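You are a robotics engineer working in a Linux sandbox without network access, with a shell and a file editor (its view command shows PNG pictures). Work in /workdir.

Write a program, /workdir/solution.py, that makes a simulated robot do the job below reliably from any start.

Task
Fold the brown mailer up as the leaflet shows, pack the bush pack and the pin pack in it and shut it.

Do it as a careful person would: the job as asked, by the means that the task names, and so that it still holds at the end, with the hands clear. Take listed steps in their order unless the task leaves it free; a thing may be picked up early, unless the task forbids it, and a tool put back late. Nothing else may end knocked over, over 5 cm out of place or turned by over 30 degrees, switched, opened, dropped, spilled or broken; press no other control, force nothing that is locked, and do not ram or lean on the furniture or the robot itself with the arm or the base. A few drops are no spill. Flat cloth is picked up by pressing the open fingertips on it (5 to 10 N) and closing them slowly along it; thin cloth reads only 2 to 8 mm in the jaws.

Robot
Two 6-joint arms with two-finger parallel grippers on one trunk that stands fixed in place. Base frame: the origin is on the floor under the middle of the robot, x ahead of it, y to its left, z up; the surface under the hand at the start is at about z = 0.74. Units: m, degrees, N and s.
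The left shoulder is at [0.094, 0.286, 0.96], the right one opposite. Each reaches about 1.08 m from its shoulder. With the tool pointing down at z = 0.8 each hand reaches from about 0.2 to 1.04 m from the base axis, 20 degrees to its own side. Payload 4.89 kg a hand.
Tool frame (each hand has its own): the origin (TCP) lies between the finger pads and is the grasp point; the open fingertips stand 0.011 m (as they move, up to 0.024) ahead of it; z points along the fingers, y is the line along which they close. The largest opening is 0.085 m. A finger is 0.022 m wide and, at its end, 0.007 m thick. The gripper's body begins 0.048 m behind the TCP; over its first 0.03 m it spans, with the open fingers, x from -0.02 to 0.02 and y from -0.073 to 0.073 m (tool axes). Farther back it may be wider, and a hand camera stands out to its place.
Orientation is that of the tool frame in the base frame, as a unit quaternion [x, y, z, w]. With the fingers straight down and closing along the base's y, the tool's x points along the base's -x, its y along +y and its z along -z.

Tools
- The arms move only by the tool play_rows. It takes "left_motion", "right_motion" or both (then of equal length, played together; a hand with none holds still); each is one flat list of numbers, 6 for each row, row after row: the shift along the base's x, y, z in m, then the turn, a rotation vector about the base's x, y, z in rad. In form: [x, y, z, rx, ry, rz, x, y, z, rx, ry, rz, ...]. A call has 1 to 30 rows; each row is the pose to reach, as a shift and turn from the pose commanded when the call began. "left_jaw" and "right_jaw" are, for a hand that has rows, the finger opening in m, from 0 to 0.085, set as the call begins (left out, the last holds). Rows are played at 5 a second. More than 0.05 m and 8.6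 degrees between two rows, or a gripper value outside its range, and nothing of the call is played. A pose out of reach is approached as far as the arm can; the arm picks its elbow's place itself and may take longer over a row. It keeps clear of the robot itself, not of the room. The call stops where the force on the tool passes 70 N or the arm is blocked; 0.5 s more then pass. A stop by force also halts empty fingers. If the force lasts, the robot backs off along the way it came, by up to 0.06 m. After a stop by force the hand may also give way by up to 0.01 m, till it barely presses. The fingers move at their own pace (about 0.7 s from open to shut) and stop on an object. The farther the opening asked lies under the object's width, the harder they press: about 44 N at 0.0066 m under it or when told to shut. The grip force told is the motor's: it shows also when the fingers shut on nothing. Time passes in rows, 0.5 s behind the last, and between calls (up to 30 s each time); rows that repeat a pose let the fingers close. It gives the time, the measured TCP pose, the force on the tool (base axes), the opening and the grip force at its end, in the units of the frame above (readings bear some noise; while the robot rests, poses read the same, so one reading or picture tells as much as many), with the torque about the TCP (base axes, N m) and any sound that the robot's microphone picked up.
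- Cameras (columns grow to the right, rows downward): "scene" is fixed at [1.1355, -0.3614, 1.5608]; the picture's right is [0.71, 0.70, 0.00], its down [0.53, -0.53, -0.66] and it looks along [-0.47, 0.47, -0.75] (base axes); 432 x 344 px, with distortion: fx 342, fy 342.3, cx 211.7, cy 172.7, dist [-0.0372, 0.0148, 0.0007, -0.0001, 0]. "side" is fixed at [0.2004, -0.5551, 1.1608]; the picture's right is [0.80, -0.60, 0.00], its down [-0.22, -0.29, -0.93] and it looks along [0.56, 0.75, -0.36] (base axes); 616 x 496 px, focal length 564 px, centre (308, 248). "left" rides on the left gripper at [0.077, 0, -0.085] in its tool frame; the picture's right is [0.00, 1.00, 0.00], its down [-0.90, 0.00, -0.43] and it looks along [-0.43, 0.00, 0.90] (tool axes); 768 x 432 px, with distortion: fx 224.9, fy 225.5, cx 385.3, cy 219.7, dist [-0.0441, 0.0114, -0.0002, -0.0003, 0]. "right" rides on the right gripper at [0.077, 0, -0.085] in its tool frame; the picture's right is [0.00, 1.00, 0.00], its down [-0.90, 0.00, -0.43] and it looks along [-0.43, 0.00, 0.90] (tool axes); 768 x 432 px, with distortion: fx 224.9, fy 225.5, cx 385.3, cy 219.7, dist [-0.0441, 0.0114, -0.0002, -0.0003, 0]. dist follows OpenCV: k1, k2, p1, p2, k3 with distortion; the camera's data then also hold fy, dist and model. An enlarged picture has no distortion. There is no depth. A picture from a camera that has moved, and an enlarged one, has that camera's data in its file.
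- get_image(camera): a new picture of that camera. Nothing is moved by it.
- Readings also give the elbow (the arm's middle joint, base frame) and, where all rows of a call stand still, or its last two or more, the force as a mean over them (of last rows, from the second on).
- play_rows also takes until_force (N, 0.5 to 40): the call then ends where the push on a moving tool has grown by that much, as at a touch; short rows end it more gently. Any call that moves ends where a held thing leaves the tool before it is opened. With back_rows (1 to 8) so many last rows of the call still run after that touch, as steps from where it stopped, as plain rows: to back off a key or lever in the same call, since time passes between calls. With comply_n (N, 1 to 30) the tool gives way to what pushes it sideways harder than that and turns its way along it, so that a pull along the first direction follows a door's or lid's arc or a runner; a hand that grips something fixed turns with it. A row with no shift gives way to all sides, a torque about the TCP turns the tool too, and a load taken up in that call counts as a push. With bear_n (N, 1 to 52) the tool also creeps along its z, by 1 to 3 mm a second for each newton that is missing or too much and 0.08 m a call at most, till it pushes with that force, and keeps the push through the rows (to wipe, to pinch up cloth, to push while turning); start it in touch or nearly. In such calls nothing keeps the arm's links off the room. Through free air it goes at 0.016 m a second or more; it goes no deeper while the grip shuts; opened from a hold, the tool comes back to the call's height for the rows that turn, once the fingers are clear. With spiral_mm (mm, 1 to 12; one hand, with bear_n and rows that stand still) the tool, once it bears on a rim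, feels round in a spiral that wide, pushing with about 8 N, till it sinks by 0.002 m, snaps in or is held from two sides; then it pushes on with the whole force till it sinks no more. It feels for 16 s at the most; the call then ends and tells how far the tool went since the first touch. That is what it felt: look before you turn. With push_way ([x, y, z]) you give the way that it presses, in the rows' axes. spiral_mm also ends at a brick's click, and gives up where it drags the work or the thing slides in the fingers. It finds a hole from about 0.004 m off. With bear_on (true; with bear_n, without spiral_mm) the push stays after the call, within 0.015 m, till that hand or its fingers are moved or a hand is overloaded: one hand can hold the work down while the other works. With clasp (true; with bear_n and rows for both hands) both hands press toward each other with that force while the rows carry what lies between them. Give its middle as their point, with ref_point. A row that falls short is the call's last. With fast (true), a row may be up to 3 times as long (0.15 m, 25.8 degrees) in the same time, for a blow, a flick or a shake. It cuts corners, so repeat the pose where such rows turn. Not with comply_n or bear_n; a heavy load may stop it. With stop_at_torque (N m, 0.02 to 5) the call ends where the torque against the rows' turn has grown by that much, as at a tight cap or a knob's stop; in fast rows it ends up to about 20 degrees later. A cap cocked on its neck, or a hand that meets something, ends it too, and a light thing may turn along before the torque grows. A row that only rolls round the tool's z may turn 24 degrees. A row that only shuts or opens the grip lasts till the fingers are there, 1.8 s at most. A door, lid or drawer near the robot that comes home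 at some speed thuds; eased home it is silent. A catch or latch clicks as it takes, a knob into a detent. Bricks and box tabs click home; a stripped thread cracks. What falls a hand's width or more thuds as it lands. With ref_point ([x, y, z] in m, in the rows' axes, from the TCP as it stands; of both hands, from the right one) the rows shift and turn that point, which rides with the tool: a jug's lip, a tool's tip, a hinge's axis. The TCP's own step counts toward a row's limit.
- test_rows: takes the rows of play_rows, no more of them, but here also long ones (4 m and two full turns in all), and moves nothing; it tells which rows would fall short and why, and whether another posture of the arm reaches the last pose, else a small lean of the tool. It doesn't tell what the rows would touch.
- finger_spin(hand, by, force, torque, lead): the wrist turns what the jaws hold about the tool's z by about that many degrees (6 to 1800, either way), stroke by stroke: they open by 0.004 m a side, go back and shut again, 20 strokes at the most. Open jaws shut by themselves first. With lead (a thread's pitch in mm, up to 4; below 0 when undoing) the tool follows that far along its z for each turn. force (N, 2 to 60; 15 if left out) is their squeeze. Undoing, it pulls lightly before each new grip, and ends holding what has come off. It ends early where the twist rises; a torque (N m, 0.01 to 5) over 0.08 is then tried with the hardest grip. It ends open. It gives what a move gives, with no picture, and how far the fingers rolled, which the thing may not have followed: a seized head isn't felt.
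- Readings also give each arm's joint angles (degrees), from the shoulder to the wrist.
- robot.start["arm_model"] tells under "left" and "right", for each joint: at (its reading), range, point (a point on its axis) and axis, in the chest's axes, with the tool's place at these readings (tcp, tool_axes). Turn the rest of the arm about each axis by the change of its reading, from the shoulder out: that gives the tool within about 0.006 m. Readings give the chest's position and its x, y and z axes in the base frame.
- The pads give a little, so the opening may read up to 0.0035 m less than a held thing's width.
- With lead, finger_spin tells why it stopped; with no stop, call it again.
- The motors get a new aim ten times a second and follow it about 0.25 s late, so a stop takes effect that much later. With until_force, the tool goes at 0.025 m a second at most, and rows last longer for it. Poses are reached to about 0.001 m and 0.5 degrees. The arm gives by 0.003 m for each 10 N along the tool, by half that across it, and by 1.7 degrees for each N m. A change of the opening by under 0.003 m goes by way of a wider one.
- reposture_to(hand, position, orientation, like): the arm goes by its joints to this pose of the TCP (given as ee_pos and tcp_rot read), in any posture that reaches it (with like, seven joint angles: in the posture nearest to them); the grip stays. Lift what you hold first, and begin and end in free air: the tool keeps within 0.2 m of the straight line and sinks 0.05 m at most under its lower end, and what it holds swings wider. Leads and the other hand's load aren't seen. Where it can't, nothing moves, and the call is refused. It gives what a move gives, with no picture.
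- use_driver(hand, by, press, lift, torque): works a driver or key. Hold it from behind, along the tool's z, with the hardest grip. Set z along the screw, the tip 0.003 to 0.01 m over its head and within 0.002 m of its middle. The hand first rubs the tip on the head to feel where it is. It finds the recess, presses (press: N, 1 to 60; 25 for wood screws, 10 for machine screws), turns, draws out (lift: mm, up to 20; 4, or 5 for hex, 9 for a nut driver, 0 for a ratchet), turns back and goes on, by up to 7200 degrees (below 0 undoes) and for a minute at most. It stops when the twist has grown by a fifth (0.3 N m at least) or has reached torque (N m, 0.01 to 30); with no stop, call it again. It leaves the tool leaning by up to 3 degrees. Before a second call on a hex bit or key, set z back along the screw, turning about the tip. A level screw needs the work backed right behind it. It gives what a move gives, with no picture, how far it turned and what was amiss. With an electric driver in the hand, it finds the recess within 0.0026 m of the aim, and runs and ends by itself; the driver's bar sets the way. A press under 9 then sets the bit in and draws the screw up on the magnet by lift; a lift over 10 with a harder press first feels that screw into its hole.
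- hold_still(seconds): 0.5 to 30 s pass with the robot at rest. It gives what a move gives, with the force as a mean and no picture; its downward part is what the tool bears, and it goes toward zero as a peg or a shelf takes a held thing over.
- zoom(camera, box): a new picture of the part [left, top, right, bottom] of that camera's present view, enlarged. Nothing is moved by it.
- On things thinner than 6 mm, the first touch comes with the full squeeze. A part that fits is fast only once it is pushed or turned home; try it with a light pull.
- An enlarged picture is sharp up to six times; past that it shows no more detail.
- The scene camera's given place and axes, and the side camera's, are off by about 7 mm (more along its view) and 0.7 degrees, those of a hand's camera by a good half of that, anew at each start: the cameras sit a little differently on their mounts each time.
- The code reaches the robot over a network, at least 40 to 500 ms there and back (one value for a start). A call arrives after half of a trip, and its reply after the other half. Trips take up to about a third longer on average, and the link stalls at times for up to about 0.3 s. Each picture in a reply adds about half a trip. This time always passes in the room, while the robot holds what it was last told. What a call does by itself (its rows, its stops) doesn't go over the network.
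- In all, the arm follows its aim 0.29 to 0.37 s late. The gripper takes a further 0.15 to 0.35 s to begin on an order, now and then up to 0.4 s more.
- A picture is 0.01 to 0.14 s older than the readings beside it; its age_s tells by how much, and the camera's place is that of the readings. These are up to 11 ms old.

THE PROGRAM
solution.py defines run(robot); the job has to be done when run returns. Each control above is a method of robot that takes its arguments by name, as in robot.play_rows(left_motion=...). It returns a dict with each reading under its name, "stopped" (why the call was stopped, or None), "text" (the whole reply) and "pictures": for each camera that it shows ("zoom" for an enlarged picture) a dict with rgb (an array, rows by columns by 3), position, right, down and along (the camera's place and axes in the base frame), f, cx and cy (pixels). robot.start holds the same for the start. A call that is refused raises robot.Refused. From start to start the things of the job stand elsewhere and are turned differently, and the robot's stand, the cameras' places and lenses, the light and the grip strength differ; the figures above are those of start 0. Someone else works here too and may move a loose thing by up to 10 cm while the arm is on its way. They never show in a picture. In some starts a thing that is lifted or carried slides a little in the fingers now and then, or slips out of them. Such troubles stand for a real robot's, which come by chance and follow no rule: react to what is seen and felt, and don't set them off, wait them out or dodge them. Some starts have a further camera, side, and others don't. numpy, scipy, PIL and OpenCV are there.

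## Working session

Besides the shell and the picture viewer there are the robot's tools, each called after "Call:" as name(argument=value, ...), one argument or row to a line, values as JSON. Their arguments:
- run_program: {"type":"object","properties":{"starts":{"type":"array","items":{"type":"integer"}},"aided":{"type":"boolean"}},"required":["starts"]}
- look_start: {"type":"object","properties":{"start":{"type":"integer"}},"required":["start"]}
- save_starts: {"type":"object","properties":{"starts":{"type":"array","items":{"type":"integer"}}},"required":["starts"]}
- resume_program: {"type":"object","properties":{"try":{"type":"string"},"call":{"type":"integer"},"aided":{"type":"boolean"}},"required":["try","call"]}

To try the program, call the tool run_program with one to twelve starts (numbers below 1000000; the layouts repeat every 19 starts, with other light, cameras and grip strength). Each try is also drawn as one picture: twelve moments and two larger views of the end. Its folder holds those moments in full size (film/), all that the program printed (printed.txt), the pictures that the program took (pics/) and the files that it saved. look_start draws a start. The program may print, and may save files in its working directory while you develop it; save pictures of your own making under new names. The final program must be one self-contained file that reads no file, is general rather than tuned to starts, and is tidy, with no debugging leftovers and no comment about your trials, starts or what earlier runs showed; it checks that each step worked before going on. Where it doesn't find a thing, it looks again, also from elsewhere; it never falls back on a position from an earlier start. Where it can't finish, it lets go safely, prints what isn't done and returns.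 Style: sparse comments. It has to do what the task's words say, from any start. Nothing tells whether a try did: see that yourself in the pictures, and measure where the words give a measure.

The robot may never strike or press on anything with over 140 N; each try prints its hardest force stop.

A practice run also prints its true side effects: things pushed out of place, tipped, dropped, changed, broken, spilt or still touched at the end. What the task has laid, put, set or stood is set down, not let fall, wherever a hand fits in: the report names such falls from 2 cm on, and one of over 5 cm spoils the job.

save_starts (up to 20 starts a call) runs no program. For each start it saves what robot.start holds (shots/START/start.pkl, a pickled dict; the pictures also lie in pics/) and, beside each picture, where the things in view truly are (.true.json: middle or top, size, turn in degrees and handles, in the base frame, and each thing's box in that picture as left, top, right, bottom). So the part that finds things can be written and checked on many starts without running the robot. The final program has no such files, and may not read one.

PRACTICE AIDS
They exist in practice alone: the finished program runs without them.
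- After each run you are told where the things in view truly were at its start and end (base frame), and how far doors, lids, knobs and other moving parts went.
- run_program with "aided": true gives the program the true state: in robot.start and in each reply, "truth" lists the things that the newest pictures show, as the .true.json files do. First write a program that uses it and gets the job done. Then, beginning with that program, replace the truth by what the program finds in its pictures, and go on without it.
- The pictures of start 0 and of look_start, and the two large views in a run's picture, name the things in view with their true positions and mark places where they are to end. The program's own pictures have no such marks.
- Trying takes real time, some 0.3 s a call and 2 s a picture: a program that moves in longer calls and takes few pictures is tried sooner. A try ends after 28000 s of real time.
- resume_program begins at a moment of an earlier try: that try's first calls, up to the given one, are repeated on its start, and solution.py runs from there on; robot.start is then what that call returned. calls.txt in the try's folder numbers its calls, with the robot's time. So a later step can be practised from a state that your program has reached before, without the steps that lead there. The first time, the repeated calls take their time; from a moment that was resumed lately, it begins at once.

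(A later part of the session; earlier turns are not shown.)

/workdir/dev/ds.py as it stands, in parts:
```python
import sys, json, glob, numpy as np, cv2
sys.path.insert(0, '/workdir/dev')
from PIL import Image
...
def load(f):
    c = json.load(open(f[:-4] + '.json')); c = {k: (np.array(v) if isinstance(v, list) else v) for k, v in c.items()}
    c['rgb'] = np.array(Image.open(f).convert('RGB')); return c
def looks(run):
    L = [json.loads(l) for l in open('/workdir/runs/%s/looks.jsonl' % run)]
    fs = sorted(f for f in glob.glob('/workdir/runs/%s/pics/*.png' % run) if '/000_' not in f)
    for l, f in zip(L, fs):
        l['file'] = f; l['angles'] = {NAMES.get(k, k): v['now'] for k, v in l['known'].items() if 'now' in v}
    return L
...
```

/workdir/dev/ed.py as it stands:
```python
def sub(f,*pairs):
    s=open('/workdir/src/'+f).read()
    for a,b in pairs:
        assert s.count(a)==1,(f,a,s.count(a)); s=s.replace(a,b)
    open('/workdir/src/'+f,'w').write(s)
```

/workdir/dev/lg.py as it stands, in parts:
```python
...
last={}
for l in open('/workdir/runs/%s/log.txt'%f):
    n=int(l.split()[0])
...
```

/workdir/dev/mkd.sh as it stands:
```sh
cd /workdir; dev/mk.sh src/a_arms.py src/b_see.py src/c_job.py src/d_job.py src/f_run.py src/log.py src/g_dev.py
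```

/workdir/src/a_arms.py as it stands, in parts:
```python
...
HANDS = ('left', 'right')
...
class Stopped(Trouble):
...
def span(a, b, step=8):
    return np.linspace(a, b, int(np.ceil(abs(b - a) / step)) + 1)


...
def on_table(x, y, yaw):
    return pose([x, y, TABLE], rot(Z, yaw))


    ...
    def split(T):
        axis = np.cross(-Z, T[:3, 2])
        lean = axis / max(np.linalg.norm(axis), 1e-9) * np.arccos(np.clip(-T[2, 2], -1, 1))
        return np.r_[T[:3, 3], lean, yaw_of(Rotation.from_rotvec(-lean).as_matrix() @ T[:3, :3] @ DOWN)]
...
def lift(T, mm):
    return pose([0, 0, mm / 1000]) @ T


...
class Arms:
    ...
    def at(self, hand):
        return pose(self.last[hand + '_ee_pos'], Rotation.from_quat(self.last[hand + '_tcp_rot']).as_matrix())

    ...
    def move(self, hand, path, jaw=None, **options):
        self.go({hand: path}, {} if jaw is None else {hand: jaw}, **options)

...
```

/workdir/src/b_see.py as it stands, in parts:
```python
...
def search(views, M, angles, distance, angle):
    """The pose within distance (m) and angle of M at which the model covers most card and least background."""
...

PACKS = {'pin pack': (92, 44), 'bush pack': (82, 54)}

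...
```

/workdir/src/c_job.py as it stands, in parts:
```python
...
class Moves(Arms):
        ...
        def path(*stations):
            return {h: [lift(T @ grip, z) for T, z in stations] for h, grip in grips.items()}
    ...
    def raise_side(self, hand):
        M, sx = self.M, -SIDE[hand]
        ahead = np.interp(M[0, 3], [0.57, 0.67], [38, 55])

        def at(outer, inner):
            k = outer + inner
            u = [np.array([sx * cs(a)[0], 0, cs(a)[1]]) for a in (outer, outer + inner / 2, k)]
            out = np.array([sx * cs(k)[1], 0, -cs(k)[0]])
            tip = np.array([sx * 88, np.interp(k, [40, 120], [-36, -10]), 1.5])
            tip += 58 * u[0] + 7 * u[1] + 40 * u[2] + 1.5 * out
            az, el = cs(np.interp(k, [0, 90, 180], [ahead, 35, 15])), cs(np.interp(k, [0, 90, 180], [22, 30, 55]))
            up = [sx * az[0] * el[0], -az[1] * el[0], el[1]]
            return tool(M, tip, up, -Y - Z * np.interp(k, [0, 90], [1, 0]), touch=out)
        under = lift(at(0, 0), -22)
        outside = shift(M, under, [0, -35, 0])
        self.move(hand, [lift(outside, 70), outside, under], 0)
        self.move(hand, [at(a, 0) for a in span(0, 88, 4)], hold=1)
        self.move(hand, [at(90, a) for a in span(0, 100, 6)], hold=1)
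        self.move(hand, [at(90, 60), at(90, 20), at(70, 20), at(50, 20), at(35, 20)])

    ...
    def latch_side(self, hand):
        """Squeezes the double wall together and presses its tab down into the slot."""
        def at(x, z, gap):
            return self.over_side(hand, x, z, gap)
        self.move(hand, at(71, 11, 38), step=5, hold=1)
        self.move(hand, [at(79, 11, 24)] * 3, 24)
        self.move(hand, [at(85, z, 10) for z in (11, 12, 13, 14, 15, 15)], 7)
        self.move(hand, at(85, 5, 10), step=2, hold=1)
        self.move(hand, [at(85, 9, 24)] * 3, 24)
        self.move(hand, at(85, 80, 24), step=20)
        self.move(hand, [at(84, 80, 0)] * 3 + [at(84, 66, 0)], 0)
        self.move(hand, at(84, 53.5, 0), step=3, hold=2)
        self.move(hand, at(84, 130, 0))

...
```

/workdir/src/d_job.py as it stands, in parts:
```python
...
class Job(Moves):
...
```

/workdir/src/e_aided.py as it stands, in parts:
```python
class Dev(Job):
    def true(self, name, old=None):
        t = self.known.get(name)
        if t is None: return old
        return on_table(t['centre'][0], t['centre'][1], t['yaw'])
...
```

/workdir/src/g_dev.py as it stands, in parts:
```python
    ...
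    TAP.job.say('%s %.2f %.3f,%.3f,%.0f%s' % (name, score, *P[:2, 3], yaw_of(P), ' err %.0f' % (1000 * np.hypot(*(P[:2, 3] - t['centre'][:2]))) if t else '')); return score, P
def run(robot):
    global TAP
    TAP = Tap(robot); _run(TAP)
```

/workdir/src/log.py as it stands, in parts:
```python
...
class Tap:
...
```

```bash
cd /workdir; for r in runs/031* runs/032* runs/033*; do echo $r; grep -E "raise_side|roll_side|latch_side" $r/log.txt | python3 -c "
import sys,re
out=[]
for l in sys.stdin:
    w=l.split()[2].split('/')[-1][:2]
    h=re.search(r'\|(\w) p',l).group(1)
    a=dict(re.findall(r'(\w+)=(-?\d+)',l))
    F=re.search(r' F(\S+)',l).group(1).split(',')
    out.append((h,w,a,F,'click' in l))
import itertools
for h,g in itertools.groupby(out,key=lambda o:o[0]):
    g=list(g)
    ks=[k for k in g[-1][2] if k[0]==h]
    print(' ',h,' '.join('%s/%s/%s%s'%(o[2].get(h+'sw','0'),o[2].get(h+'wt','0'),o[2].get(h+'iw','0'),'*'*o[4]) for o in g[1:]))
"; done; grep raise_side runs/033_start234/log.txt | tail -1
```

```text
runs/031_start0
  l 0/5/4 0/83/11 0/42/2 0/44/2 0/59/4 0/99/9 0/99/50 0/94/68 0/70/110 0/71/109 0/77/102 0/77/102 0/78/101 0/93/86* 0/93/86
  r 0/5/4 0/83/12 0/41/2 0/44/2 0/57/3 0/99/10 0/99/50 0/94/68 0/70/110 0/80/100* 0/80/99 0/80/99 0/80/99 0/95/84 0/95/84
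runs/031_start11
  l 0/5/4 0/81/12 0/40/2 0/43/2 0/54/4 0/98/8 0/99/48 0/81/76 0/72/108 0/72/108 0/77/102 0/78/101 0/78/101 0/92/87* 0/92/87
  r 0/5/4 0/80/12 0/39/2 0/42/2 0/56/4 0/96/8 0/99/49 0/96/65 0/73/107 0/74/106 0/78/102 0/78/101 0/79/100 0/92/87* 0/92/87
runs/031_start14
  l 0/6/5 0/83/12 0/41/2 0/43/2 0/60/4 0/98/8 0/99/49 0/98/62 0/71/109 0/81/100* 0/81/98 0/81/98 0/81/98 0/95/85 0/95/85
  r 0/6/5 0/82/11 0/40/2 0/42/2 0/57/3 0/98/8 0/99/50 0/98/63 0/72/108 0/81/100* 0/81/99 0/81/99 0/81/99 0/92/87 0/92/87
runs/031_start2
  l 0/6/5 0/82/12 0/41/2 0/43/2 0/57/4 0/98/8 0/99/49 0/98/63 0/71/109 0/80/100* 0/80/99 0/80/99 0/80/99 0/93/86 0/94/86
  r 0/6/5 0/83/11 0/41/2 0/43/2 0/57/3 0/99/9 0/99/50 0/98/62 0/72/108 0/81/99* 0/81/98 0/81/98 0/81/98 0/95/85 0/95/84
runs/031_start5
  l 0/5/5 0/81/11 0/40/2 0/42/2 0/55/4 0/98/8 0/99/49 0/97/63 0/71/109 0/80/100* 0/80/99 0/80/99 0/80/99 0/94/85 0/94/85
  r 0/5/5 0/82/12 0/40/2 0/43/2 0/56/4 0/99/8 0/99/50 0/97/64 0/71/109 0/76/104 0/79/101 0/79/100 0/79/100 0/94/85* 0/94/85
runs/031_start9
  l 0/5/4 0/80/12 0/40/2 0/42/2 0/55/4 0/98/8 0/99/49 0/98/63 0/71/109 0/80/100* 0/80/99 0/80/99 0/80/99 0/95/85 0/95/85
  r 0/6/5 0/83/12 0/41/2 0/43/2 0/57/4 0/98/8 0/99/49 0/97/64 0/70/110 0/77/104 0/78/101 0/79/100 0/79/100 0/94/85* 0/94/0
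runs/032_start210
runs/032_start213
  l 0/5/5 0/81/12 0/40/2 0/42/2 0/57/4 0/98/8 0/99/48 0/98/63 0/71/109 0/79/102 0/80/100 0/80/99 0/80/99 0/92/87* 0/92/87
  r 0/5/5 0/81/12 0/40/2 0/42/2 0/56/4 0/97/8 0/99/50 0/97/63 0/71/109 0/80/100* 0/80/99 0/80/99 0/80/99 0/91/89 0/91/88
runs/032_start216
  l 0/5/4 0/82/11 0/40/2 0/44/2 0/58/4 0/99/9 0/99/49 0/94/68 0/71/109 0/72/108 0/77/102 0/78/102 0/78/101 0/95/85* 0/95/85
  r 0/5/5 0/83/11 0/40/2 0/44/2 0/56/4 0/98/8 0/99/49 0/97/64 0/70/110 0/81/99* 0/81/98 0/81/98 0/81/98 0/90/89 0/91/89
runs/033_start229
  l 0/5/5 0/82/12 0/40/2 0/42/2 0/55/3 0/99/8 0/99/50 0/95/66 0/72/108 0/72/108 0/78/101 0/78/101 0/79/100 0/94/85* 0/94/85
  r 0/5/4 0/81/12 0/40/2 0/42/2 0/56/4 0/98/8 0/99/49 0/95/67 0/72/108 0/78/102 0/79/100 0/80/100 0/80/100 0/94/85* 0/94/85
runs/033_start231
  l 0/6/5 0/80/12 0/39/2 0/42/2 0/56/4 0/97/8 0/99/48 0/93/68 0/94/68 0/71/109 0/80/100* 0/81/99 0/81/99 0/81/99 0/94/85 0/94/85
  r 0/5/5 0/84/12 0/41/2 0/44/2 0/58/4 0/98/10 0/99/49 0/97/63 0/70/110 0/80/100* 0/80/99 0/80/99 0/80/99 0/95/85 0/95/85
runs/033_start234
  l 0/5/4 0/66/30 0/32/12 0/35/12 0/46/15 0/66/44 0/76/74 0/63/101 0/61/119 0/61/119 0/59/110 0/50/110 0/51/122 0/63/116 0/55/98
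runs/033_start238
  l 0/6/5 0/81/12 0/40/2 0/42/2 0/57/4 0/98/8 0/99/49 0/98/63 0/71/109 0/80/100* 0/80/99 0/80/99 0/80/99 0/94/85 0/94/85
  r 0/5/5 0/84/12 0/41/2 0/44/2 0/58/4 0/99/9 0/99/49 0/96/66 0/71/109 0/80/100* 0/80/99 0/80/99 0/80/99 0/94/85 0/94/85
runs/033_start240
  l 0/5/4 0/79/12 0/38/2 0/40/2 0/54/4 0/96/8 0/99/49 0/96/65 0/72/108 0/74/106 0/78/101 0/78/101 0/79/100 0/92/87* 0/92/88
  r 0/5/4 0/81/11 0/40/2 0/44/2 0/56/4 0/98/8 0/99/48 0/97/64 0/71/109 0/72/109 0/76/103 0/77/102 0/78/102 0/94/85* 0/94/85
runs/033_start241
  l 0/5/5 0/81/12 0/40/2 0/43/2 0/58/4 0/98/8 0/99/49 0/96/66 0/71/109 0/74/106 0/77/102 0/78/101 0/78/101 0/95/85* 0/94/85
  r 0/5/4 0/82/11 0/41/2 0/44/2 0/56/4 0/98/8 0/99/47 0/98/63 0/71/109 0/80/100* 0/80/99 0/80/99 0/80/99 0/95/84 0/95/84
runs/033_start243
  l 0/6/5 0/82/11 0/41/2 0/43/2 0/57/4 0/98/8 0/99/48 0/98/62 0/72/108 0/80/100* 0/80/99 0/80/99 0/80/99 0/90/89 0/90/89
  r 0/6/5 0/83/11 0/42/2 0/44/2 0/60/4 0/99/8 0/99/48 0/98/63 0/72/108 0/81/99* 0/81/98 0/81/98 0/81/98 0/91/88 0/92/88
runs/033_start244
  l 0/5/5 0/81/12 0/41/2 0/44/2 0/56/4 0/97/8 0/99/48 0/98/63 0/73/107 0/80/101* 0/80/99 0/80/99 0/80/99 0/95/84 0/95/84
  r 0/5/5 0/81/12 0/40/2 0/44/2 0/57/4 0/98/8 0/99/49 0/98/62 0/72/108 0/81/100* 0/81/98 0/81/98 0/81/98 0/95/85 0/95/0
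168 397s fold_it/raise_side: bw=88 fw=92 lfe=90 liw=12 low=49 lwt=32 l=1 rbe=87 rfe=92 row=1 |l p-183.6,-47.2,75.3 F-0.1,-0.9,-0.3 g0.0 e1.1,-0.7,0.5 
```

```bash
cd /workdir; ls runs/033_start234/pics | tail -8; python3 dev/vis.py 2 700 runs/033_start234/film/11_447s.png $(ls runs/033_start234/pics/*left.png | tail -3); sed -n 170,180p runs/033_start234/calls.txt | cut -c1-200
```

```text
202_left.json
202_left.png
222_left.json
222_left.png
224_left.json
224_left.png
226_left.json
226_left.png
170 402.3 s play_rows
171 405.2 s play_rows
172 407.6 s play_rows
173 410.3 s play_rows
174 412.2 s play_rows
175 414.0 s play_rows
176 415.3 s play_rows
177 416.7 s play_rows
178 418.2 s play_rows
179 420.2 s play_rows
180 422.1 s play_rows
```

View /workdir/pics/s.png

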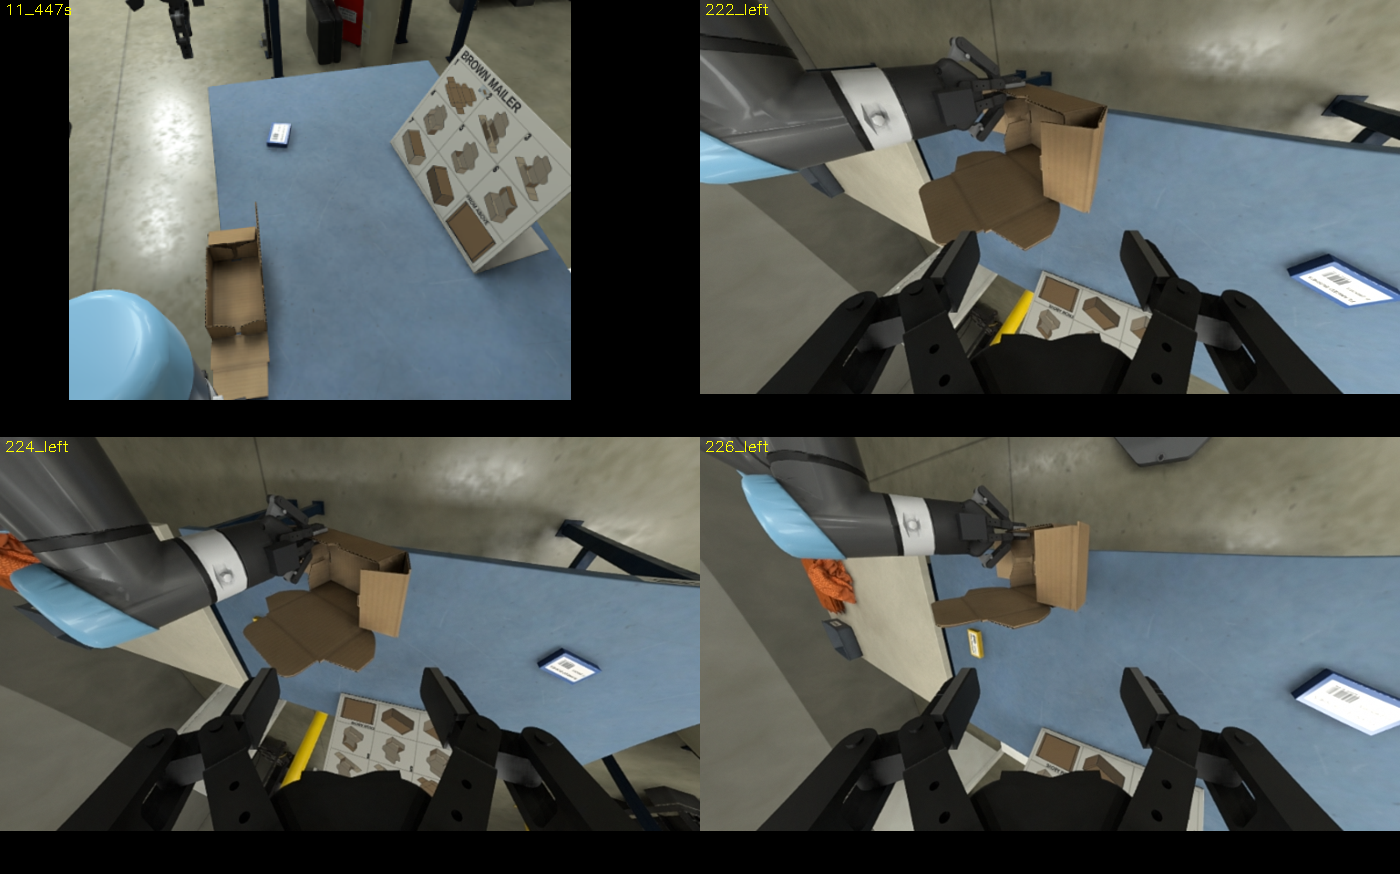

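```bash
cd /workdir; grep -n -i -E "crease|plast|yield|rest|stiff" dev/mock.py | head -40; for r in runs/033_start234 runs/033_start238 runs/033_start240 runs/033_start244; do grep -E "raise_side|roll_side" $r/log.txt | sed -E 's/.* (l|r)iw=([0-9]+).* \|/iw \2 /' | cut -c1-90 | head -7; echo; done
```

```text
128:        m.jnt_stiffness[s.jid] = k; m.qpos_spring[s.qa] = np.radians(s.c); m.dof_frictionloss[m.jnt_dofadr[s.jid]] = 0.02 * s.len
165 385s fold_it/raise_side: bw=90 fw=91 lfe=90 l=1 rbe=88 rfe=92 |l p-213.7,-51.5,-23.9 F
iw 4 l p-117.8,-24.4,116.5 F-0.2,0.6,-0.6 g0.0 e0.1,-0.6,0.5 
iw 30 l p-51.6,-8.1,82.9 F0.6,0.6,1.8 g0.0 e-0.2,-0.2,0.4 
iw 12 l p-183.6,-47.2,75.3 F-0.1,-0.9,-0.3 g0.0 e1.1,-0.7,0.5 
iw 12 l p-139.7,-10.2,56.1 F-1.4,0.9,1.2 g38.1 e-0.5,0.5,0.9 
iw 15 l p-92.4,-10.2,79.5 F-1.7,0.5,0.4 g38.1 e-0.1,0.5,0.6 
iw 44 l p-71.2,-10.6,74.4 F-3.1,-0.1,1.8 g38.5 e0.1,0.1,1.7 

186 448s fold_it/raise_side: bw=90 fw=90 lfe=92 l=1 rbe=89 rfe=92 |l p-214.5,-51.0,-23.4 F
iw 5 l p-117.9,-23.5,116.1 F-2.0,-0.5,0.5 g0.0 e-0.0,0.2,0.1 
iw 12 l p-51.9,-7.9,83.2 F0.3,0.1,1.9 g0.0 e-0.6,0.1,0.7 
iw 2 l p-185.0,-46.8,75.1 F-0.4,0.2,-0.4 g0.0 e-0.2,-0.3,0.3 
iw 2 l p-139.0,-10.1,55.7 F-0.3,-0.3,1.0 g38.1 e0.2,0.6,0.5 
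iw 4 l p-92.7,-10.4,79.0 F-0.5,-0.2,1.1 g38.1 e-0.4,0.3,0.1 
iw 8 l p-72.1,-10.2,73.5 F0.0,0.1,1.8 g38.1 e-0.8,0.5,0.8 

194 440s fold_it/raise_side: bw=89 fw=90 lfe=91 rbe=88 rfe=92 |l p-205.8,-56.3,-22.4 F0.6,
iw 4 l p-116.7,-23.9,117.0 F-0.0,-0.2,1.0 g0.1 e1.2,-0.1,1.0 
iw 12 l p-50.5,-8.4,84.0 F-0.4,0.3,2.0 g0.1 e0.9,-0.4,1.5 
iw 2 l p-183.6,-48.6,76.0 F0.4,0.4,-0.1 g0.1 e0.4,-1.3,1.1 
iw 2 l p-140.7,-11.0,56.2 F-0.8,-0.1,0.9 g37.8 e-1.5,-0.3,1.0 
iw 4 l p-92.9,-11.2,79.5 F-0.6,0.5,0.3 g37.8 e-0.6,-0.5,0.6 
iw 8 l p-71.0,-11.2,75.1 F-2.1,0.1,2.7 g37.8 e0.3,-0.5,2.4 

186 505s fold_it/raise_side: bw=90 fw=89 lfe=92 l=1 rbe=90 rfe=92 |l p-212.5,-53.0,-21.1 F
iw 5 l p-118.1,-24.7,116.0 F-1.1,-1.6,0.3 g0.0 e-0.2,-1.0,-0.0 
iw 12 l p-50.9,-8.6,83.2 F0.3,0.8,1.4 g0.0 e0.5,-0.6,0.7 
iw 2 l p-185.5,-46.2,77.0 F0.9,-0.2,-0.3 g0.0 e-0.8,0.3,2.2 
iw 2 l p-139.0,-11.2,56.0 F-1.0,0.2,1.7 g38.0 e0.2,-0.5,0.8 
iw 4 l p-93.1,-11.1,79.5 F-1.2,-0.5,0.3 g38.0 e-0.8,-0.4,0.6 
iw 8 l p-72.0,-11.0,74.6 F-1.4,-1.4,1.0 g38.0 e-0.7,-0.3,1.9 
```

```bash
cd /workdir; cat dev/mk.sh; cat dev/ds.py | head -30; cat > dev/mkr.py <<'E'
# usage: mkr.py RUN CALL holder 'code' [angles-json]  -> solution.py that goes on from that call
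import sys,json,subprocess,re
sys.path.insert(0,'/workdir/dev')
import numpy as np
run,call,holder,body=sys.argv[1],int(sys.argv[2]),sys.argv[3],sys.argv[4]
L=[json.loads(l) for l in open('/workdir/runs/%s/looks.jsonl'%run)]
nxt=[l for l in L if l['call']>call]; l=nxt[0] if nxt else L[-1]
txt=open('/workdir/runs/%s/log.txt'%run).read()
m=re.search(r'survey edge (\S+) q \[.*?\] (\[\[.*\]\])',txt); edge=float(m.group(1)); mo=json.loads(m.group(2))
packs={}
for q in L:
    if q['call']<=call:
        for k in ('pin pack','bush pack'):
            if k in q['known']: packs[k]=(*q['known'][k]['centre'][:2],q['known'][k]['yaw'])
ang={**l['angles'],**(json.loads(sys.argv[5]) if len(sys.argv)>5 else {})}
open('/workdir/src/h_resume.py','w').write('''

def run(robot):
    global TAP
    TAP = Tap(robot); j = Job(TAP); self = j
    j.M = np.array(%r); j.angles = j.seen = %r; j.edge = %r; j.holder = %s
    j.mounts = dict(zip(HANDS, np.array(%r) / 1000)); j.packs = {k: on_table(*v) for k, v in %r.items()}
    try:
        %s
    except Trouble as e: print('TROUBLE', e)
'''%(l['M'],ang,edge,repr(holder) if holder!='-' else None,mo,packs,body.replace('\n','\n        ')))
subprocess.run('cd /workdir; dev/mk.sh src/a_arms.py src/b_see.py src/c_job.py src/d_job.py src/f_run.py src/log.py src/g_dev.py src/h_resume.py',shell=True)
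E
cp src/c_job.py src/c_job_033.py; cp src/d_job.py src/d_job_033.py
python3 - <<'E'
import sys; sys.path.insert(0,'/workdir/dev')
from ed import sub
sub('c_job.py',("""        self.move(hand, at(71, 11, 38), step=5, hold=1)
        self.move(hand, [at(79, 11, 24)] * 3, 24)
        self.move(hand, [at(85, z, 10) for z in (11, 12, 13, 14, 15, 15)], 7)
        self.move(hand, at(85, 5, 10), step=2, hold=1)
        self.move(hand, [at(85, 9, 24)] * 3, 24)
        self.move(hand, at(85, 80, 24), step=20)
        self.move(hand, [at(84, 80, 0)] * 3 + [at(84, 66, 0)], 0)
""","""        self.move(hand, at(71, 19, 38), step=5, hold=1)
        self.move(hand, [at(79, 18, 24)] * 3, 24)
        self.move(hand, [at(85, z, 10) for z in (18, 18, 19, 20, 21, 21)], 7)
        self.move(hand, at(85, 3, 10), step=2, until_force=14)
        self.move(hand, [lift(self.aim[hand], 3)] * 4, 56)
        self.move(hand, at(85, 80, 56), step=20)
        self.move(hand, [at(84, 80, 0)] * 4 + [at(84, 66, 0)], 0)
"""))
E
python3 dev/mkr.py 033_start234 171 right "self.latch_side('left'); self.look(dict.fromkeys(['left outer wall','left ridge','left inner wall'],90))"; tail -12 solution.py | cut -c1-200
```

```text
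#!/bin/bash
cd /workdir; cat "$@" > solution.py; python3 -c "import ast;ast.parse(open('solution.py').read())"
import sys, json, glob, numpy as np, cv2
sys.path.insert(0, '/workdir/dev')
from PIL import Image
NAMES = {'tuck flap': 'flap'}
for h in ('left', 'right'): NAMES[h + ' wall top'] = h + ' ridge'; NAMES[h + ' lid wing'] = h + ' wing'
def code(*fs):
    g = {}; exec(compile(''.join(open('/workdir/src/' + f).read() for f in fs), 'sol', 'exec'), g); return g
def load(f):
    c = json.load(open(f[:-4] + '.json')); c = {k: (np.array(v) if isinstance(v, list) else v) for k, v in c.items()}
    c['rgb'] = np.array(Image.open(f).convert('RGB')); return c
def looks(run):
    L = [json.loads(l) for l in open('/workdir/runs/%s/looks.jsonl' % run)]
    fs = sorted(f for f in glob.glob('/workdir/runs/%s/pics/*.png' % run) if '/000_' not in f)
    for l, f in zip(L, fs):
        l['file'] = f; l['angles'] = {NAMES.get(k, k): v['now'] for k, v in l['known'].items() if 'now' in v}
    return L
RUNS = ['028_start18', '028_start11', '028_start0', '028_start5'] + ['031_start%d' % s for s in (5, 0, 11, 14, 9, 2)]
EDGES = {0:.55,1:.55,2:.6,3:.6,4:.65,5:.55,6:.55,7:.65,8:.65,9:.55,10:.55,11:.6,12:.6,13:.6,14:.65,15:.6,16:.55,17:.6,18:.7}
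    global TAP
    TAP = Tap(robot); _run(TAP)


def run(robot):
    global TAP
    TAP = Tap(robot); j = Job(TAP); self = j
    j.M = np.array([[0.0010683174297881903, 0.9999994293487716, 0.0, 0.5691935068383445], [-0.9999994293487716, 0.0010683174297881903, 0.0, -0.08254362909579457], [0.0, 0.0, 0.9999999999999999, 0.74],
    j.mounts = dict(zip(HANDS, np.array([[-0.5, 2.9, -0.9, 0.6, 7.4, 2.9], [1.7, 4.1, 3.2, -3.5, 10.2, 2.8]]) / 1000)); j.packs = {k: on_table(*v) for k, v in {'pin pack': (0.831, -0.375, 177.0), 'bus
    try:
        self.latch_side('left'); self.look(dict.fromkeys(['left outer wall','left ridge','left inner wall'],90))
    except Trouble as e: print('TROUBLE', e)
```

Call:
resume_program(
  try="033_start234",
  call=171,
  aided=true,
)

```text
start 234: the program ran to its end; ended at 418 s after 11 calls; force stops 0; side effects: spares box front is still touched; picture: runs/034_start234/film.png
truly, at the start (base frame, m): brown mailer middle [0.71, 0.037, 0.741], turned 128.0 degrees; bush pack middle [0.682, 0.317, 0.748], turned -108.0 degrees; brown mailer inside top [0.706, 0.034, 0.743], turned 128.0 degrees; pin pack middle [0.822, -0.2, 0.748], turned 179.0 degrees; brown mailer left lid wing middle [0.644, -0.139, 0.741], turned to 0.0 degrees (shut 90.0, open 0.0); brown mailer tuck flap middle [0.525, -0.108, 0.741], turned to -0.0 degrees (shut 90.0, open 0.0); brown mailer left back ear middle [0.713, -0.097, 0.741], turned to 0.0 degrees (shut 90.0, open 0.0); brown mailer lid middle [0.584, -0.062, 0.741], turned to -0.0 degrees (shut 90.0, open 0.0); brown mailer back wall middle [0.646, -0.013, 0.741], turned to -0.0 degrees (shut 90.0, open 0.0); brown mailer left wall top middle [0.802, -0.081, 0.741],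 turned to -0.0 degrees (shut 90.0, open 0.0); brown mailer left inner wall middle [0.821, -0.106, 0.741], turned to -0.0 degrees (shut 90.0, open 0.0); brown mailer left outer wall middle [0.782, -0.056, 0.741], turned to -0.0 degrees (shut 90.0, open 0.0); brown mailer right inner wall middle [0.598, 0.18, 0.741], turned to 0.0 degrees (shut 90.0, open 0.0); brown mailer right front ear middle [0.706, 0.17, 0.741], turned to -0.0 degrees (shut 90.0, open 0.0); brown mailer right lid wing middle [0.523, 0.016, 0.741], turned to 0.0 degrees (shut 90.0, open 0.0); brown mailer right wall top middle [0.617, 0.155, 0.741], turned to -0.0 degrees (shut 90.0, open 0.0)
truly, at the end (base frame, m): brown mailer middle [0.569, -0.083, 0.742], turned -90.0 degrees; bush pack middle [0.729, 0.376, 0.748], turned -109.0 degrees; brown mailer inside top [0.572, -0.083, 0.743], turned -90.0 degrees; pin pack middle [0.831, -0.375, 0.748], turned 178.0 degrees; brown mailer right front ear middle [0.54, -0.167, 0.769], turned to 93.8 degrees (shut 90.0, open 0.0); brown mailer front wall middle [0.517, -0.084, 0.77], turned to 90.7 degrees (shut 90.0, open 0.0); brown mailer right back ear middle [0.599, -0.169, 0.771], turned to 87.8 degrees (shut 90.0, open 0.0); brown mailer right outer wall middle [0.569, -0.201, 0.742], turned to 0.8 degrees (shut 90.0, open 0.0); brown mailer back wall middle [0.621, -0.083, 0.772], turned to 87.2 degrees (shut 90.0, open 0.0); brown mailer right wall top middle [0.569, -0.233, 0.743], turned to 0.0 degrees (shut 90.0, open 0.0); brown mailer right lid wing middle [0.623, -0.181, 0.851], turned to 0.1 degrees (shut 90.0, open 0.0); brown mailer lid middle [0.623, -0.083, 0.85], turned to 1.1 degrees (shut 90.0, open 0.0); brown mailer left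 front ear middle [0.539, 0.002, 0.769], turned to 88.2 degrees (shut 90.0, open 0.0); brown mailer right inner wall middle [0.569, -0.265, 0.743], turned to 0.0 degrees (shut 90.0, open 0.0); brown mailer left inner wall middle [0.567, 0.017, 0.805], turned to 63.2 degrees (shut 90.0, open 0.0); brown mailer left back ear middle [0.598, 0.003, 0.771], turned to 85.4 degrees (shut 90.0, open 0.0)
truly, parts that move: brown mailer left lid wing turns from 90 (shut) to 0 (open) degrees: 0 at the start, 0 to 5.1 on the way, 1.4 at the end; brown mailer tuck flap turns from 90 (shut) to 0 (open) degrees: -0 at the start, -3.7 to 1.4 on the way, 1.1 at the end; brown mailer left back ear turns from 90 (shut) to 0 (open) degrees: 0 at the start, -43.4 to 153.1 on the way, 85.4 at the end; brown mailer lid turns from 90 (shut) to 0 (open) degrees: -0 at the start, -12.5 to 7.4 on the way, 1.1 at the end; brown mailer back wall turns from 90 (shut) to 0 (open) degrees: -0 at the start, -0 to 152.1 on the way, 87.2 at the end; brown mailer left wall top turns from 90 (shut) to 0 (open) degrees: -0 at the start, -0.1 to 79 on the way, 41.3 at the end; brown mailer left inner wall turns from 90 (shut) to 0 (open) degrees: -0 at the start, -0 to 111.6 on the way, 63.2 at the end; brown mailer left outer wall turns from 90 (shut) to 0 (open) degrees: -0 at the start, -0.8 to 90.3 on the way, 49.4 at the end
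```

```bash
cd /workdir; python3 dev/lg.py 034_start234 0 190 v; grep -n "spares" -r runs/034_start234/*.txt | head -3; python3 - <<'E'
import json,glob
for f in glob.glob('/workdir/shots/6/pics/*.true.json')[:4]:
    d=json.load(open(f)); d=d if isinstance(d,list) else d.get('things',d)
    print(f,[t['name'] for t in d if 'mailer' not in t['name']])
E
```

```text
1 latch_side bw=88 fw=91 lbe=89 lfe=89 liw=70 low=88 lwt=79 rbe=88 rfe=94 bro[.568,-.084,.742] -90 t1 pin[.831,-.375,.748] 178 bus[.729,.376,.748] -109 l p-71,-11,39 F-0,0,1 g38.5 
2 latch_side liw=88 lwt=76 bro[.569,-.083,.742] -90 t2 l p-79,-11,39 F1,-0,0 g24.0 e0,-0,-3 
3 latch_side liw=111 low=90 lwt=69 bro[.569,-.083,.744] -90 t2 l p-84,-11,42 F-0,-0,-3 g9.4 e0,-0,-4 
4 latch_side  bro[.568,-.084,.742] -90 t1 l p-84,-11,32 F1,1,0 g9.4 e1,0,5 touch
5 latch_side liw=92 low=88 lwt=62 bro[.568,-.083,.742] -90 t1 l p-85,-12,36 F0,0,0 g56.5 
6 latch_side liw=63 low=51 lwt=41 bro[.568,-.084,.742] -90 t1 l p-86,-10,101 F-0,-0,0 g55.9 
7 latch_side liw=70 lwt=45  l p-84,-10,91 F-0,-0,0 g0.0 
8 latch_side lbe=87 liw=74 low=49 lwt=47 bro[.568,-.084,.741] -90 l p-84,-10,85 F-0,-1,17 g0.0 e0,1,8 
9 latch_side liw=63 lwt=41 bro[.568,-.084,.742] -90 t1 l p-82,-9,155 F-1,0,1 g0.0 
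10 photograph lbe=85 bro[.568,-.083,.742] -90 t1 l p-127,-17,273 F-0,0,-0 g84.8 
11 photograph*get_  bro[.569,-.083,.742] -90 t1 
11 # look 0.568,-0.084,-89.8 err 1.2,-0.7,0.2 q 0.96 bw=91/88 fw=89/89 low=49/49 lr=29/29 liw=80/80
/workdir/shots/6/pics/000_side.true.json ['bush pack', 'pin pack']
/workdir/shots/6/pics/000_scene.true.json ['bush pack', 'pin pack']
/workdir/shots/6/pics/000_right.true.json ['bush pack', 'pin pack']
/workdir/shots/6/pics/000_left.true.json ['bush pack', 'pin pack']
```

View /workdir/runs/034_start234/film.png

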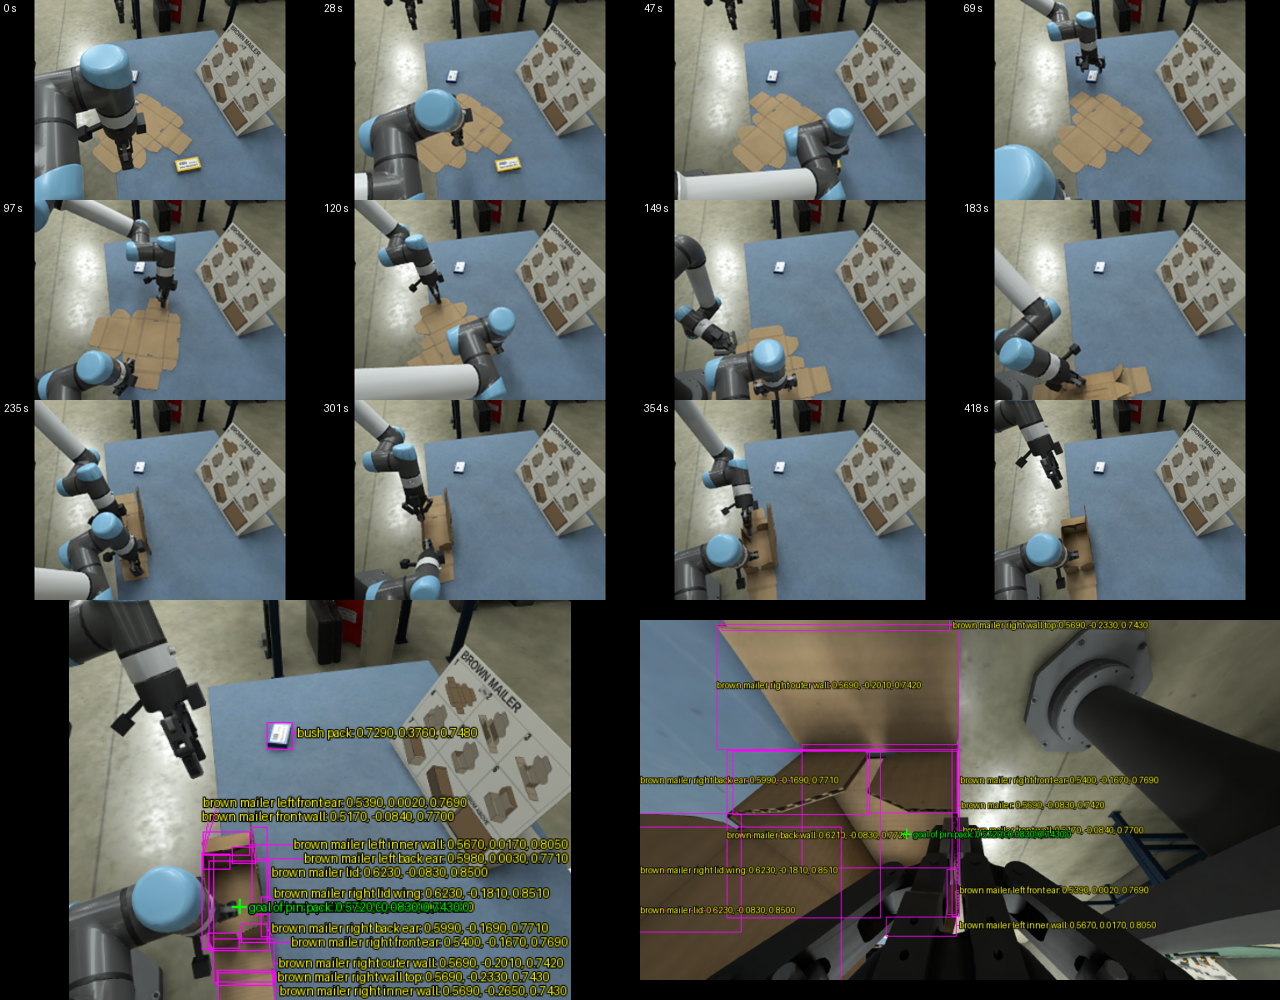

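```bash
cd /workdir; python3 - <<'E'
import sys; sys.path.insert(0,'/workdir/dev')
from ed import sub
sub('c_job.py',("""        self.move(hand, at(71, 19, 38), step=5, hold=1)
        self.move(hand, [at(79, 18, 24)] * 3, 24)
        self.move(hand, [at(85, z, 10) for z in (18, 18, 19, 20, 21, 21)], 7)
        self.move(hand, at(85, 3, 10), step=2, until_force=14)
        self.move(hand, [lift(self.aim[hand], 3)] * 4, 56)
""","""        self.move(hand, at(71, 15, 38), step=5, hold=1)
        self.move(hand, [at(79, 15, 24)] * 3, 24)
        self.move(hand, [at(85, z, 10) for z in (15, 16, 17, 18, 19, 19)], 7)
        self.move(hand, at(85, 5, 10), step=2, hold=2)
        self.move(hand, [at(85, 5, 10)] * 3 + [at(85, 12, 56)], 56)
"""),("tip += 58 * u[0] + 7 * u[1] + 40 * u[2] + 1.5 * out","tip += 58 * u[0] + 7 * u[1] + np.interp(k, [50, 90], [40, 22]) * u[2] + 1.5 * out"),
("[at(90, a) for a in span(0, 100, 6)]","[at(90, a) for a in span(0, 104, 6)]"))
E
python3 dev/mkr.py 033_start234 164 right "self.fold_side('left')"
```

```text
(no output)
```

Call:
resume_program(
  try="033_start234",
  call=164,
  aided=true,
)

```text
start 234: the program ran to its end; ended at 430 s after 24 calls; force stops 0; side effects: spares box front is still touched; picture: runs/035_start234/film.png
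truly, at the start (base frame, m): brown mailer middle [0.71, 0.037, 0.741], turned 128.0 degrees; bush pack middle [0.682, 0.317, 0.748], turned -108.0 degrees; brown mailer inside top [0.706, 0.034, 0.743], turned 128.0 degrees; pin pack middle [0.822, -0.2, 0.748], turned 179.0 degrees; brown mailer left lid wing middle [0.644, -0.139, 0.741], turned to 0.0 degrees (shut 90.0, open 0.0); brown mailer tuck flap middle [0.525, -0.108, 0.741], turned to -0.0 degrees (shut 90.0, open 0.0); brown mailer left back ear middle [0.713, -0.097, 0.741], turned to 0.0 degrees (shut 90.0, open 0.0); brown mailer lid middle [0.584, -0.062, 0.741], turned to -0.0 degrees (shut 90.0, open 0.0); brown mailer back wall middle [0.646, -0.013, 0.741], turned to -0.0 degrees (shut 90.0, open 0.0); brown mailer left wall top middle [0.802, -0.081, 0.741], turned to -0.0 degrees (shut 90.0, open 0.0); brown mailer left inner wall middle [0.821, -0.106, 0.741], turned to -0.0 degrees (shut 90.0, open 0.0); brown mailer left outer wall middle [0.782, -0.056, 0.741], turned to -0.0 degrees (shut 90.0, open 0.0); brown mailer right inner wall middle [0.598, 0.18, 0.741], turned to 0.0 degrees (shut 90.0, open 0.0); brown mailer right front ear middle [0.706, 0.17, 0.741], turned to -0.0 degrees (shut 90.0, open 0.0); brown mailer right lid wing middle [0.523, 0.016, 0.741], turned to 0.0 degrees (shut 90.0, open 0.0); brown mailer right wall top middle [0.617, 0.155, 0.741], turned to -0.0 degrees (shut 90.0, open 0.0)
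truly, at the end (base frame, m): brown mailer middle [0.571, -0.069, 0.773], turned -90.0 degrees; bush pack middle [0.729, 0.376, 0.748], turned -109.0 degrees; brown mailer inside top [0.574, -0.069, 0.774], turned -90.0 degrees; pin pack middle [0.831, -0.375, 0.748], turned 178.0 degrees; brown mailer right front ear middle [0.542, -0.156, 0.768], turned to 93.6 degrees (shut 90.0, open 0.0); brown mailer front wall middle [0.519, -0.078, 0.797], turned to 91.6 degrees (shut 90.0, open 0.0); brown mailer right back ear middle [0.601, -0.16, 0.772], turned to 87.6 degrees (shut 90.0, open 0.0); brown mailer right outer wall middle [0.571, -0.181, 0.742], turned to 19.7 degrees (shut 90.0, open 0.0); brown mailer right wall top middle [0.571, -0.214, 0.742], turned to 1.1 degrees (shut 90.0, open 0.0); brown mailer back wall middle [0.623, -0.079, 0.802], turned to 86.2 degrees (shut 90.0, open 0.0); brown mailer right lid wing middle [0.625, -0.198, 0.843], turned to 0.1 degrees (shut 90.0, open 0.0); brown mailer lid middle [0.624, -0.106, 0.876], turned to 0.5 degrees (shut 90.0, open 0.0); brown mailer right inner wall middle [0.571, -0.245, 0.743], turned to 0.6 degrees (shut 90.0, open 0.0); brown mailer left front ear middle [0.541, 0.003, 0.826], turned to 88.5 degrees (shut 90.0, open 0.0); brown mailer left back ear middle [0.6, 0.001, 0.83], turned to 88.7 degrees (shut 90.0, open 0.0); brown mailer left inner wall middle [0.567, 0.005, 0.871], turned to 80.7 degrees (shut 90.0, open 0.0)
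truly, parts that move: brown mailer left lid wing turns from 90 (shut) to 0 (open) degrees: 0 at the start, 0 to 5.1 on the way, 1.4 at the end; brown mailer tuck flap turns from 90 (shut) to 0 (open) degrees: -0 at the start, -3.7 to 1.4 on the way, 1.2 at the end; brown mailer left back ear turns from 90 (shut) to 0 (open) degrees: 0 at the start, -43.4 to 153.1 on the way, 88.7 at the end; brown mailer lid turns from 90 (shut) to 0 (open) degrees: -0 at the start, -12.5 to 7.4 on the way, 0.5 at the end; brown mailer back wall turns from 90 (shut) to 0 (open) degrees: -0 at the start, -0 to 152.1 on the way, 86.2 at the end; brown mailer left wall top turns from 90 (shut) to 0 (open) degrees: -0 at the start, -2.9 to 79 on the way, 14.5 at the end; brown mailer left inner wall turns from 90 (shut) to 0 (open) degrees: -0 at the start, -0 to 146.5 on the way, 80.7 at the end; brown mailer left outer wall turns from 90 (shut) to 0 (open) degrees: -0 at the start, -0.8 to 90.5 on the way, 53.3 at the end
TROUBLE the mailer could not be made out
```

```bash
cd /workdir; python3 dev/lg.py 035_start234 0 190 v
```

```text
1 raise_side bw=89 fw=92 lfe=88 rbe=88 rfe=94 bro[.568,-.084,.742] -90 t2 pin[.831,-.375,.748] 178 bus[.729,.376,.748] -109 l p-214,-51,-24 F-0,1,1 g0.0 
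2 raise_side lbe=89 liw=4 llw=2 low=84 lwt=5 bro[.569,-.084,.742] -90 t2 l p-118,-23,100 F-0,-1,0 g0.0 
3 raise_side lfe=90 liw=24 low=90 lwt=67 bro[.568,-.084,.742] -90 t2 l p-70,-7,86 F-0,0,3 g0.0 
4 raise_side lfe=88 liw=9 low=49 lwt=32  l p-183,-46,73 F-0,-0,-1 g0.0 
5 roll_side low=68 lwt=34  l p-140,-9,56 F-0,-1,0 g38.1 
6 roll_side lfe=90 liw=11 low=90 lwt=47  l p-92,-9,80 F-0,0,1 g38.1 
7 roll_side liw=42 lwt=67  l p-71,-9,76 F-0,1,3 g38.1 
8 latch_side liw=70 low=88 lwt=79 bro[.568,-.084,.742] -90 t1 l p-71,-10,38 F0,0,0 g38.2 
9 latch_side liw=88 lwt=76 bro[.568,-.083,.742] -90 t2 l p-79,-10,38 F3,1,-1 g24.2 
10 latch_side liw=112 low=90 lwt=68 bro[.569,-.082,.744] -90 t2 l p-85,-10,43 F0,0,-3 g9.5 
11 latch_side  bro[.569,-.083,.742] -90 t1 l p-84,-9,39 F-2,-1,16 g9.5 e1,2,10 
12 latch_side liw=94 low=88 lwt=60 bro[.568,-.084,.742] -90 t2 l p-84,-9,33 F-0,-0,1 g56.3 
13 latch_side bw=87 liw=81 low=84 lwt=50 row=14 bro[.571,-.074,.764] -89 t14 l p-86,-9,101 F0,0,1 g56.3 
14 latch_side liw=146 low=90 lwt=-3 row=5 bro[.569,-.079,.749] -90 t5 l p-83,-9,92 F5,-1,1 g10.8 
15 latch_side liw=142 lwt=8 bro[.568,-.083,.744] -90 t1 l p-84,-9,80 F2,2,2 g10.8 
16 latch_side lfe=88 liw=86 low=54 lwt=14 row=20 bro[.571,-.069,.773] -90 t20 l p-83,-8,156 F-0,-0,0 g0.0 LEFT 
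17 latch_side  bro[.57,-.069,.773] -89 t20 l p-83,-8,156 F-1,1,-0 g0.0 LEFT 
18 latch_side   l p-84,-11,155 F-1,1,0 g0.0 
19 photograph liw=81 bro[.57,-.069,.773] -90 t20 l p-129,-15,273 F-1,-0,-0 g84.7 
20 photograph*get_   
21 photograph   l p-101,-51,332 F0,-1,0 g84.7 
22 photograph*get_   
23 photograph  bro[.571,-.069,.772] -90 t20 l p-174,46,317 F1,-0,-1 g84.7 
24 photograph*get_  bro[.571,-.069,.773] -90 t20 
24 # look 0.569,-0.083,-89.9 err 13.5,-1.8,0.1 q 0.54,0.05,0.23,0.47,0.21,0.12,0.57,0.57,0.30 bw=91/91 fw=89/89 low=0/0 lr=0/0 liw=0/0
```

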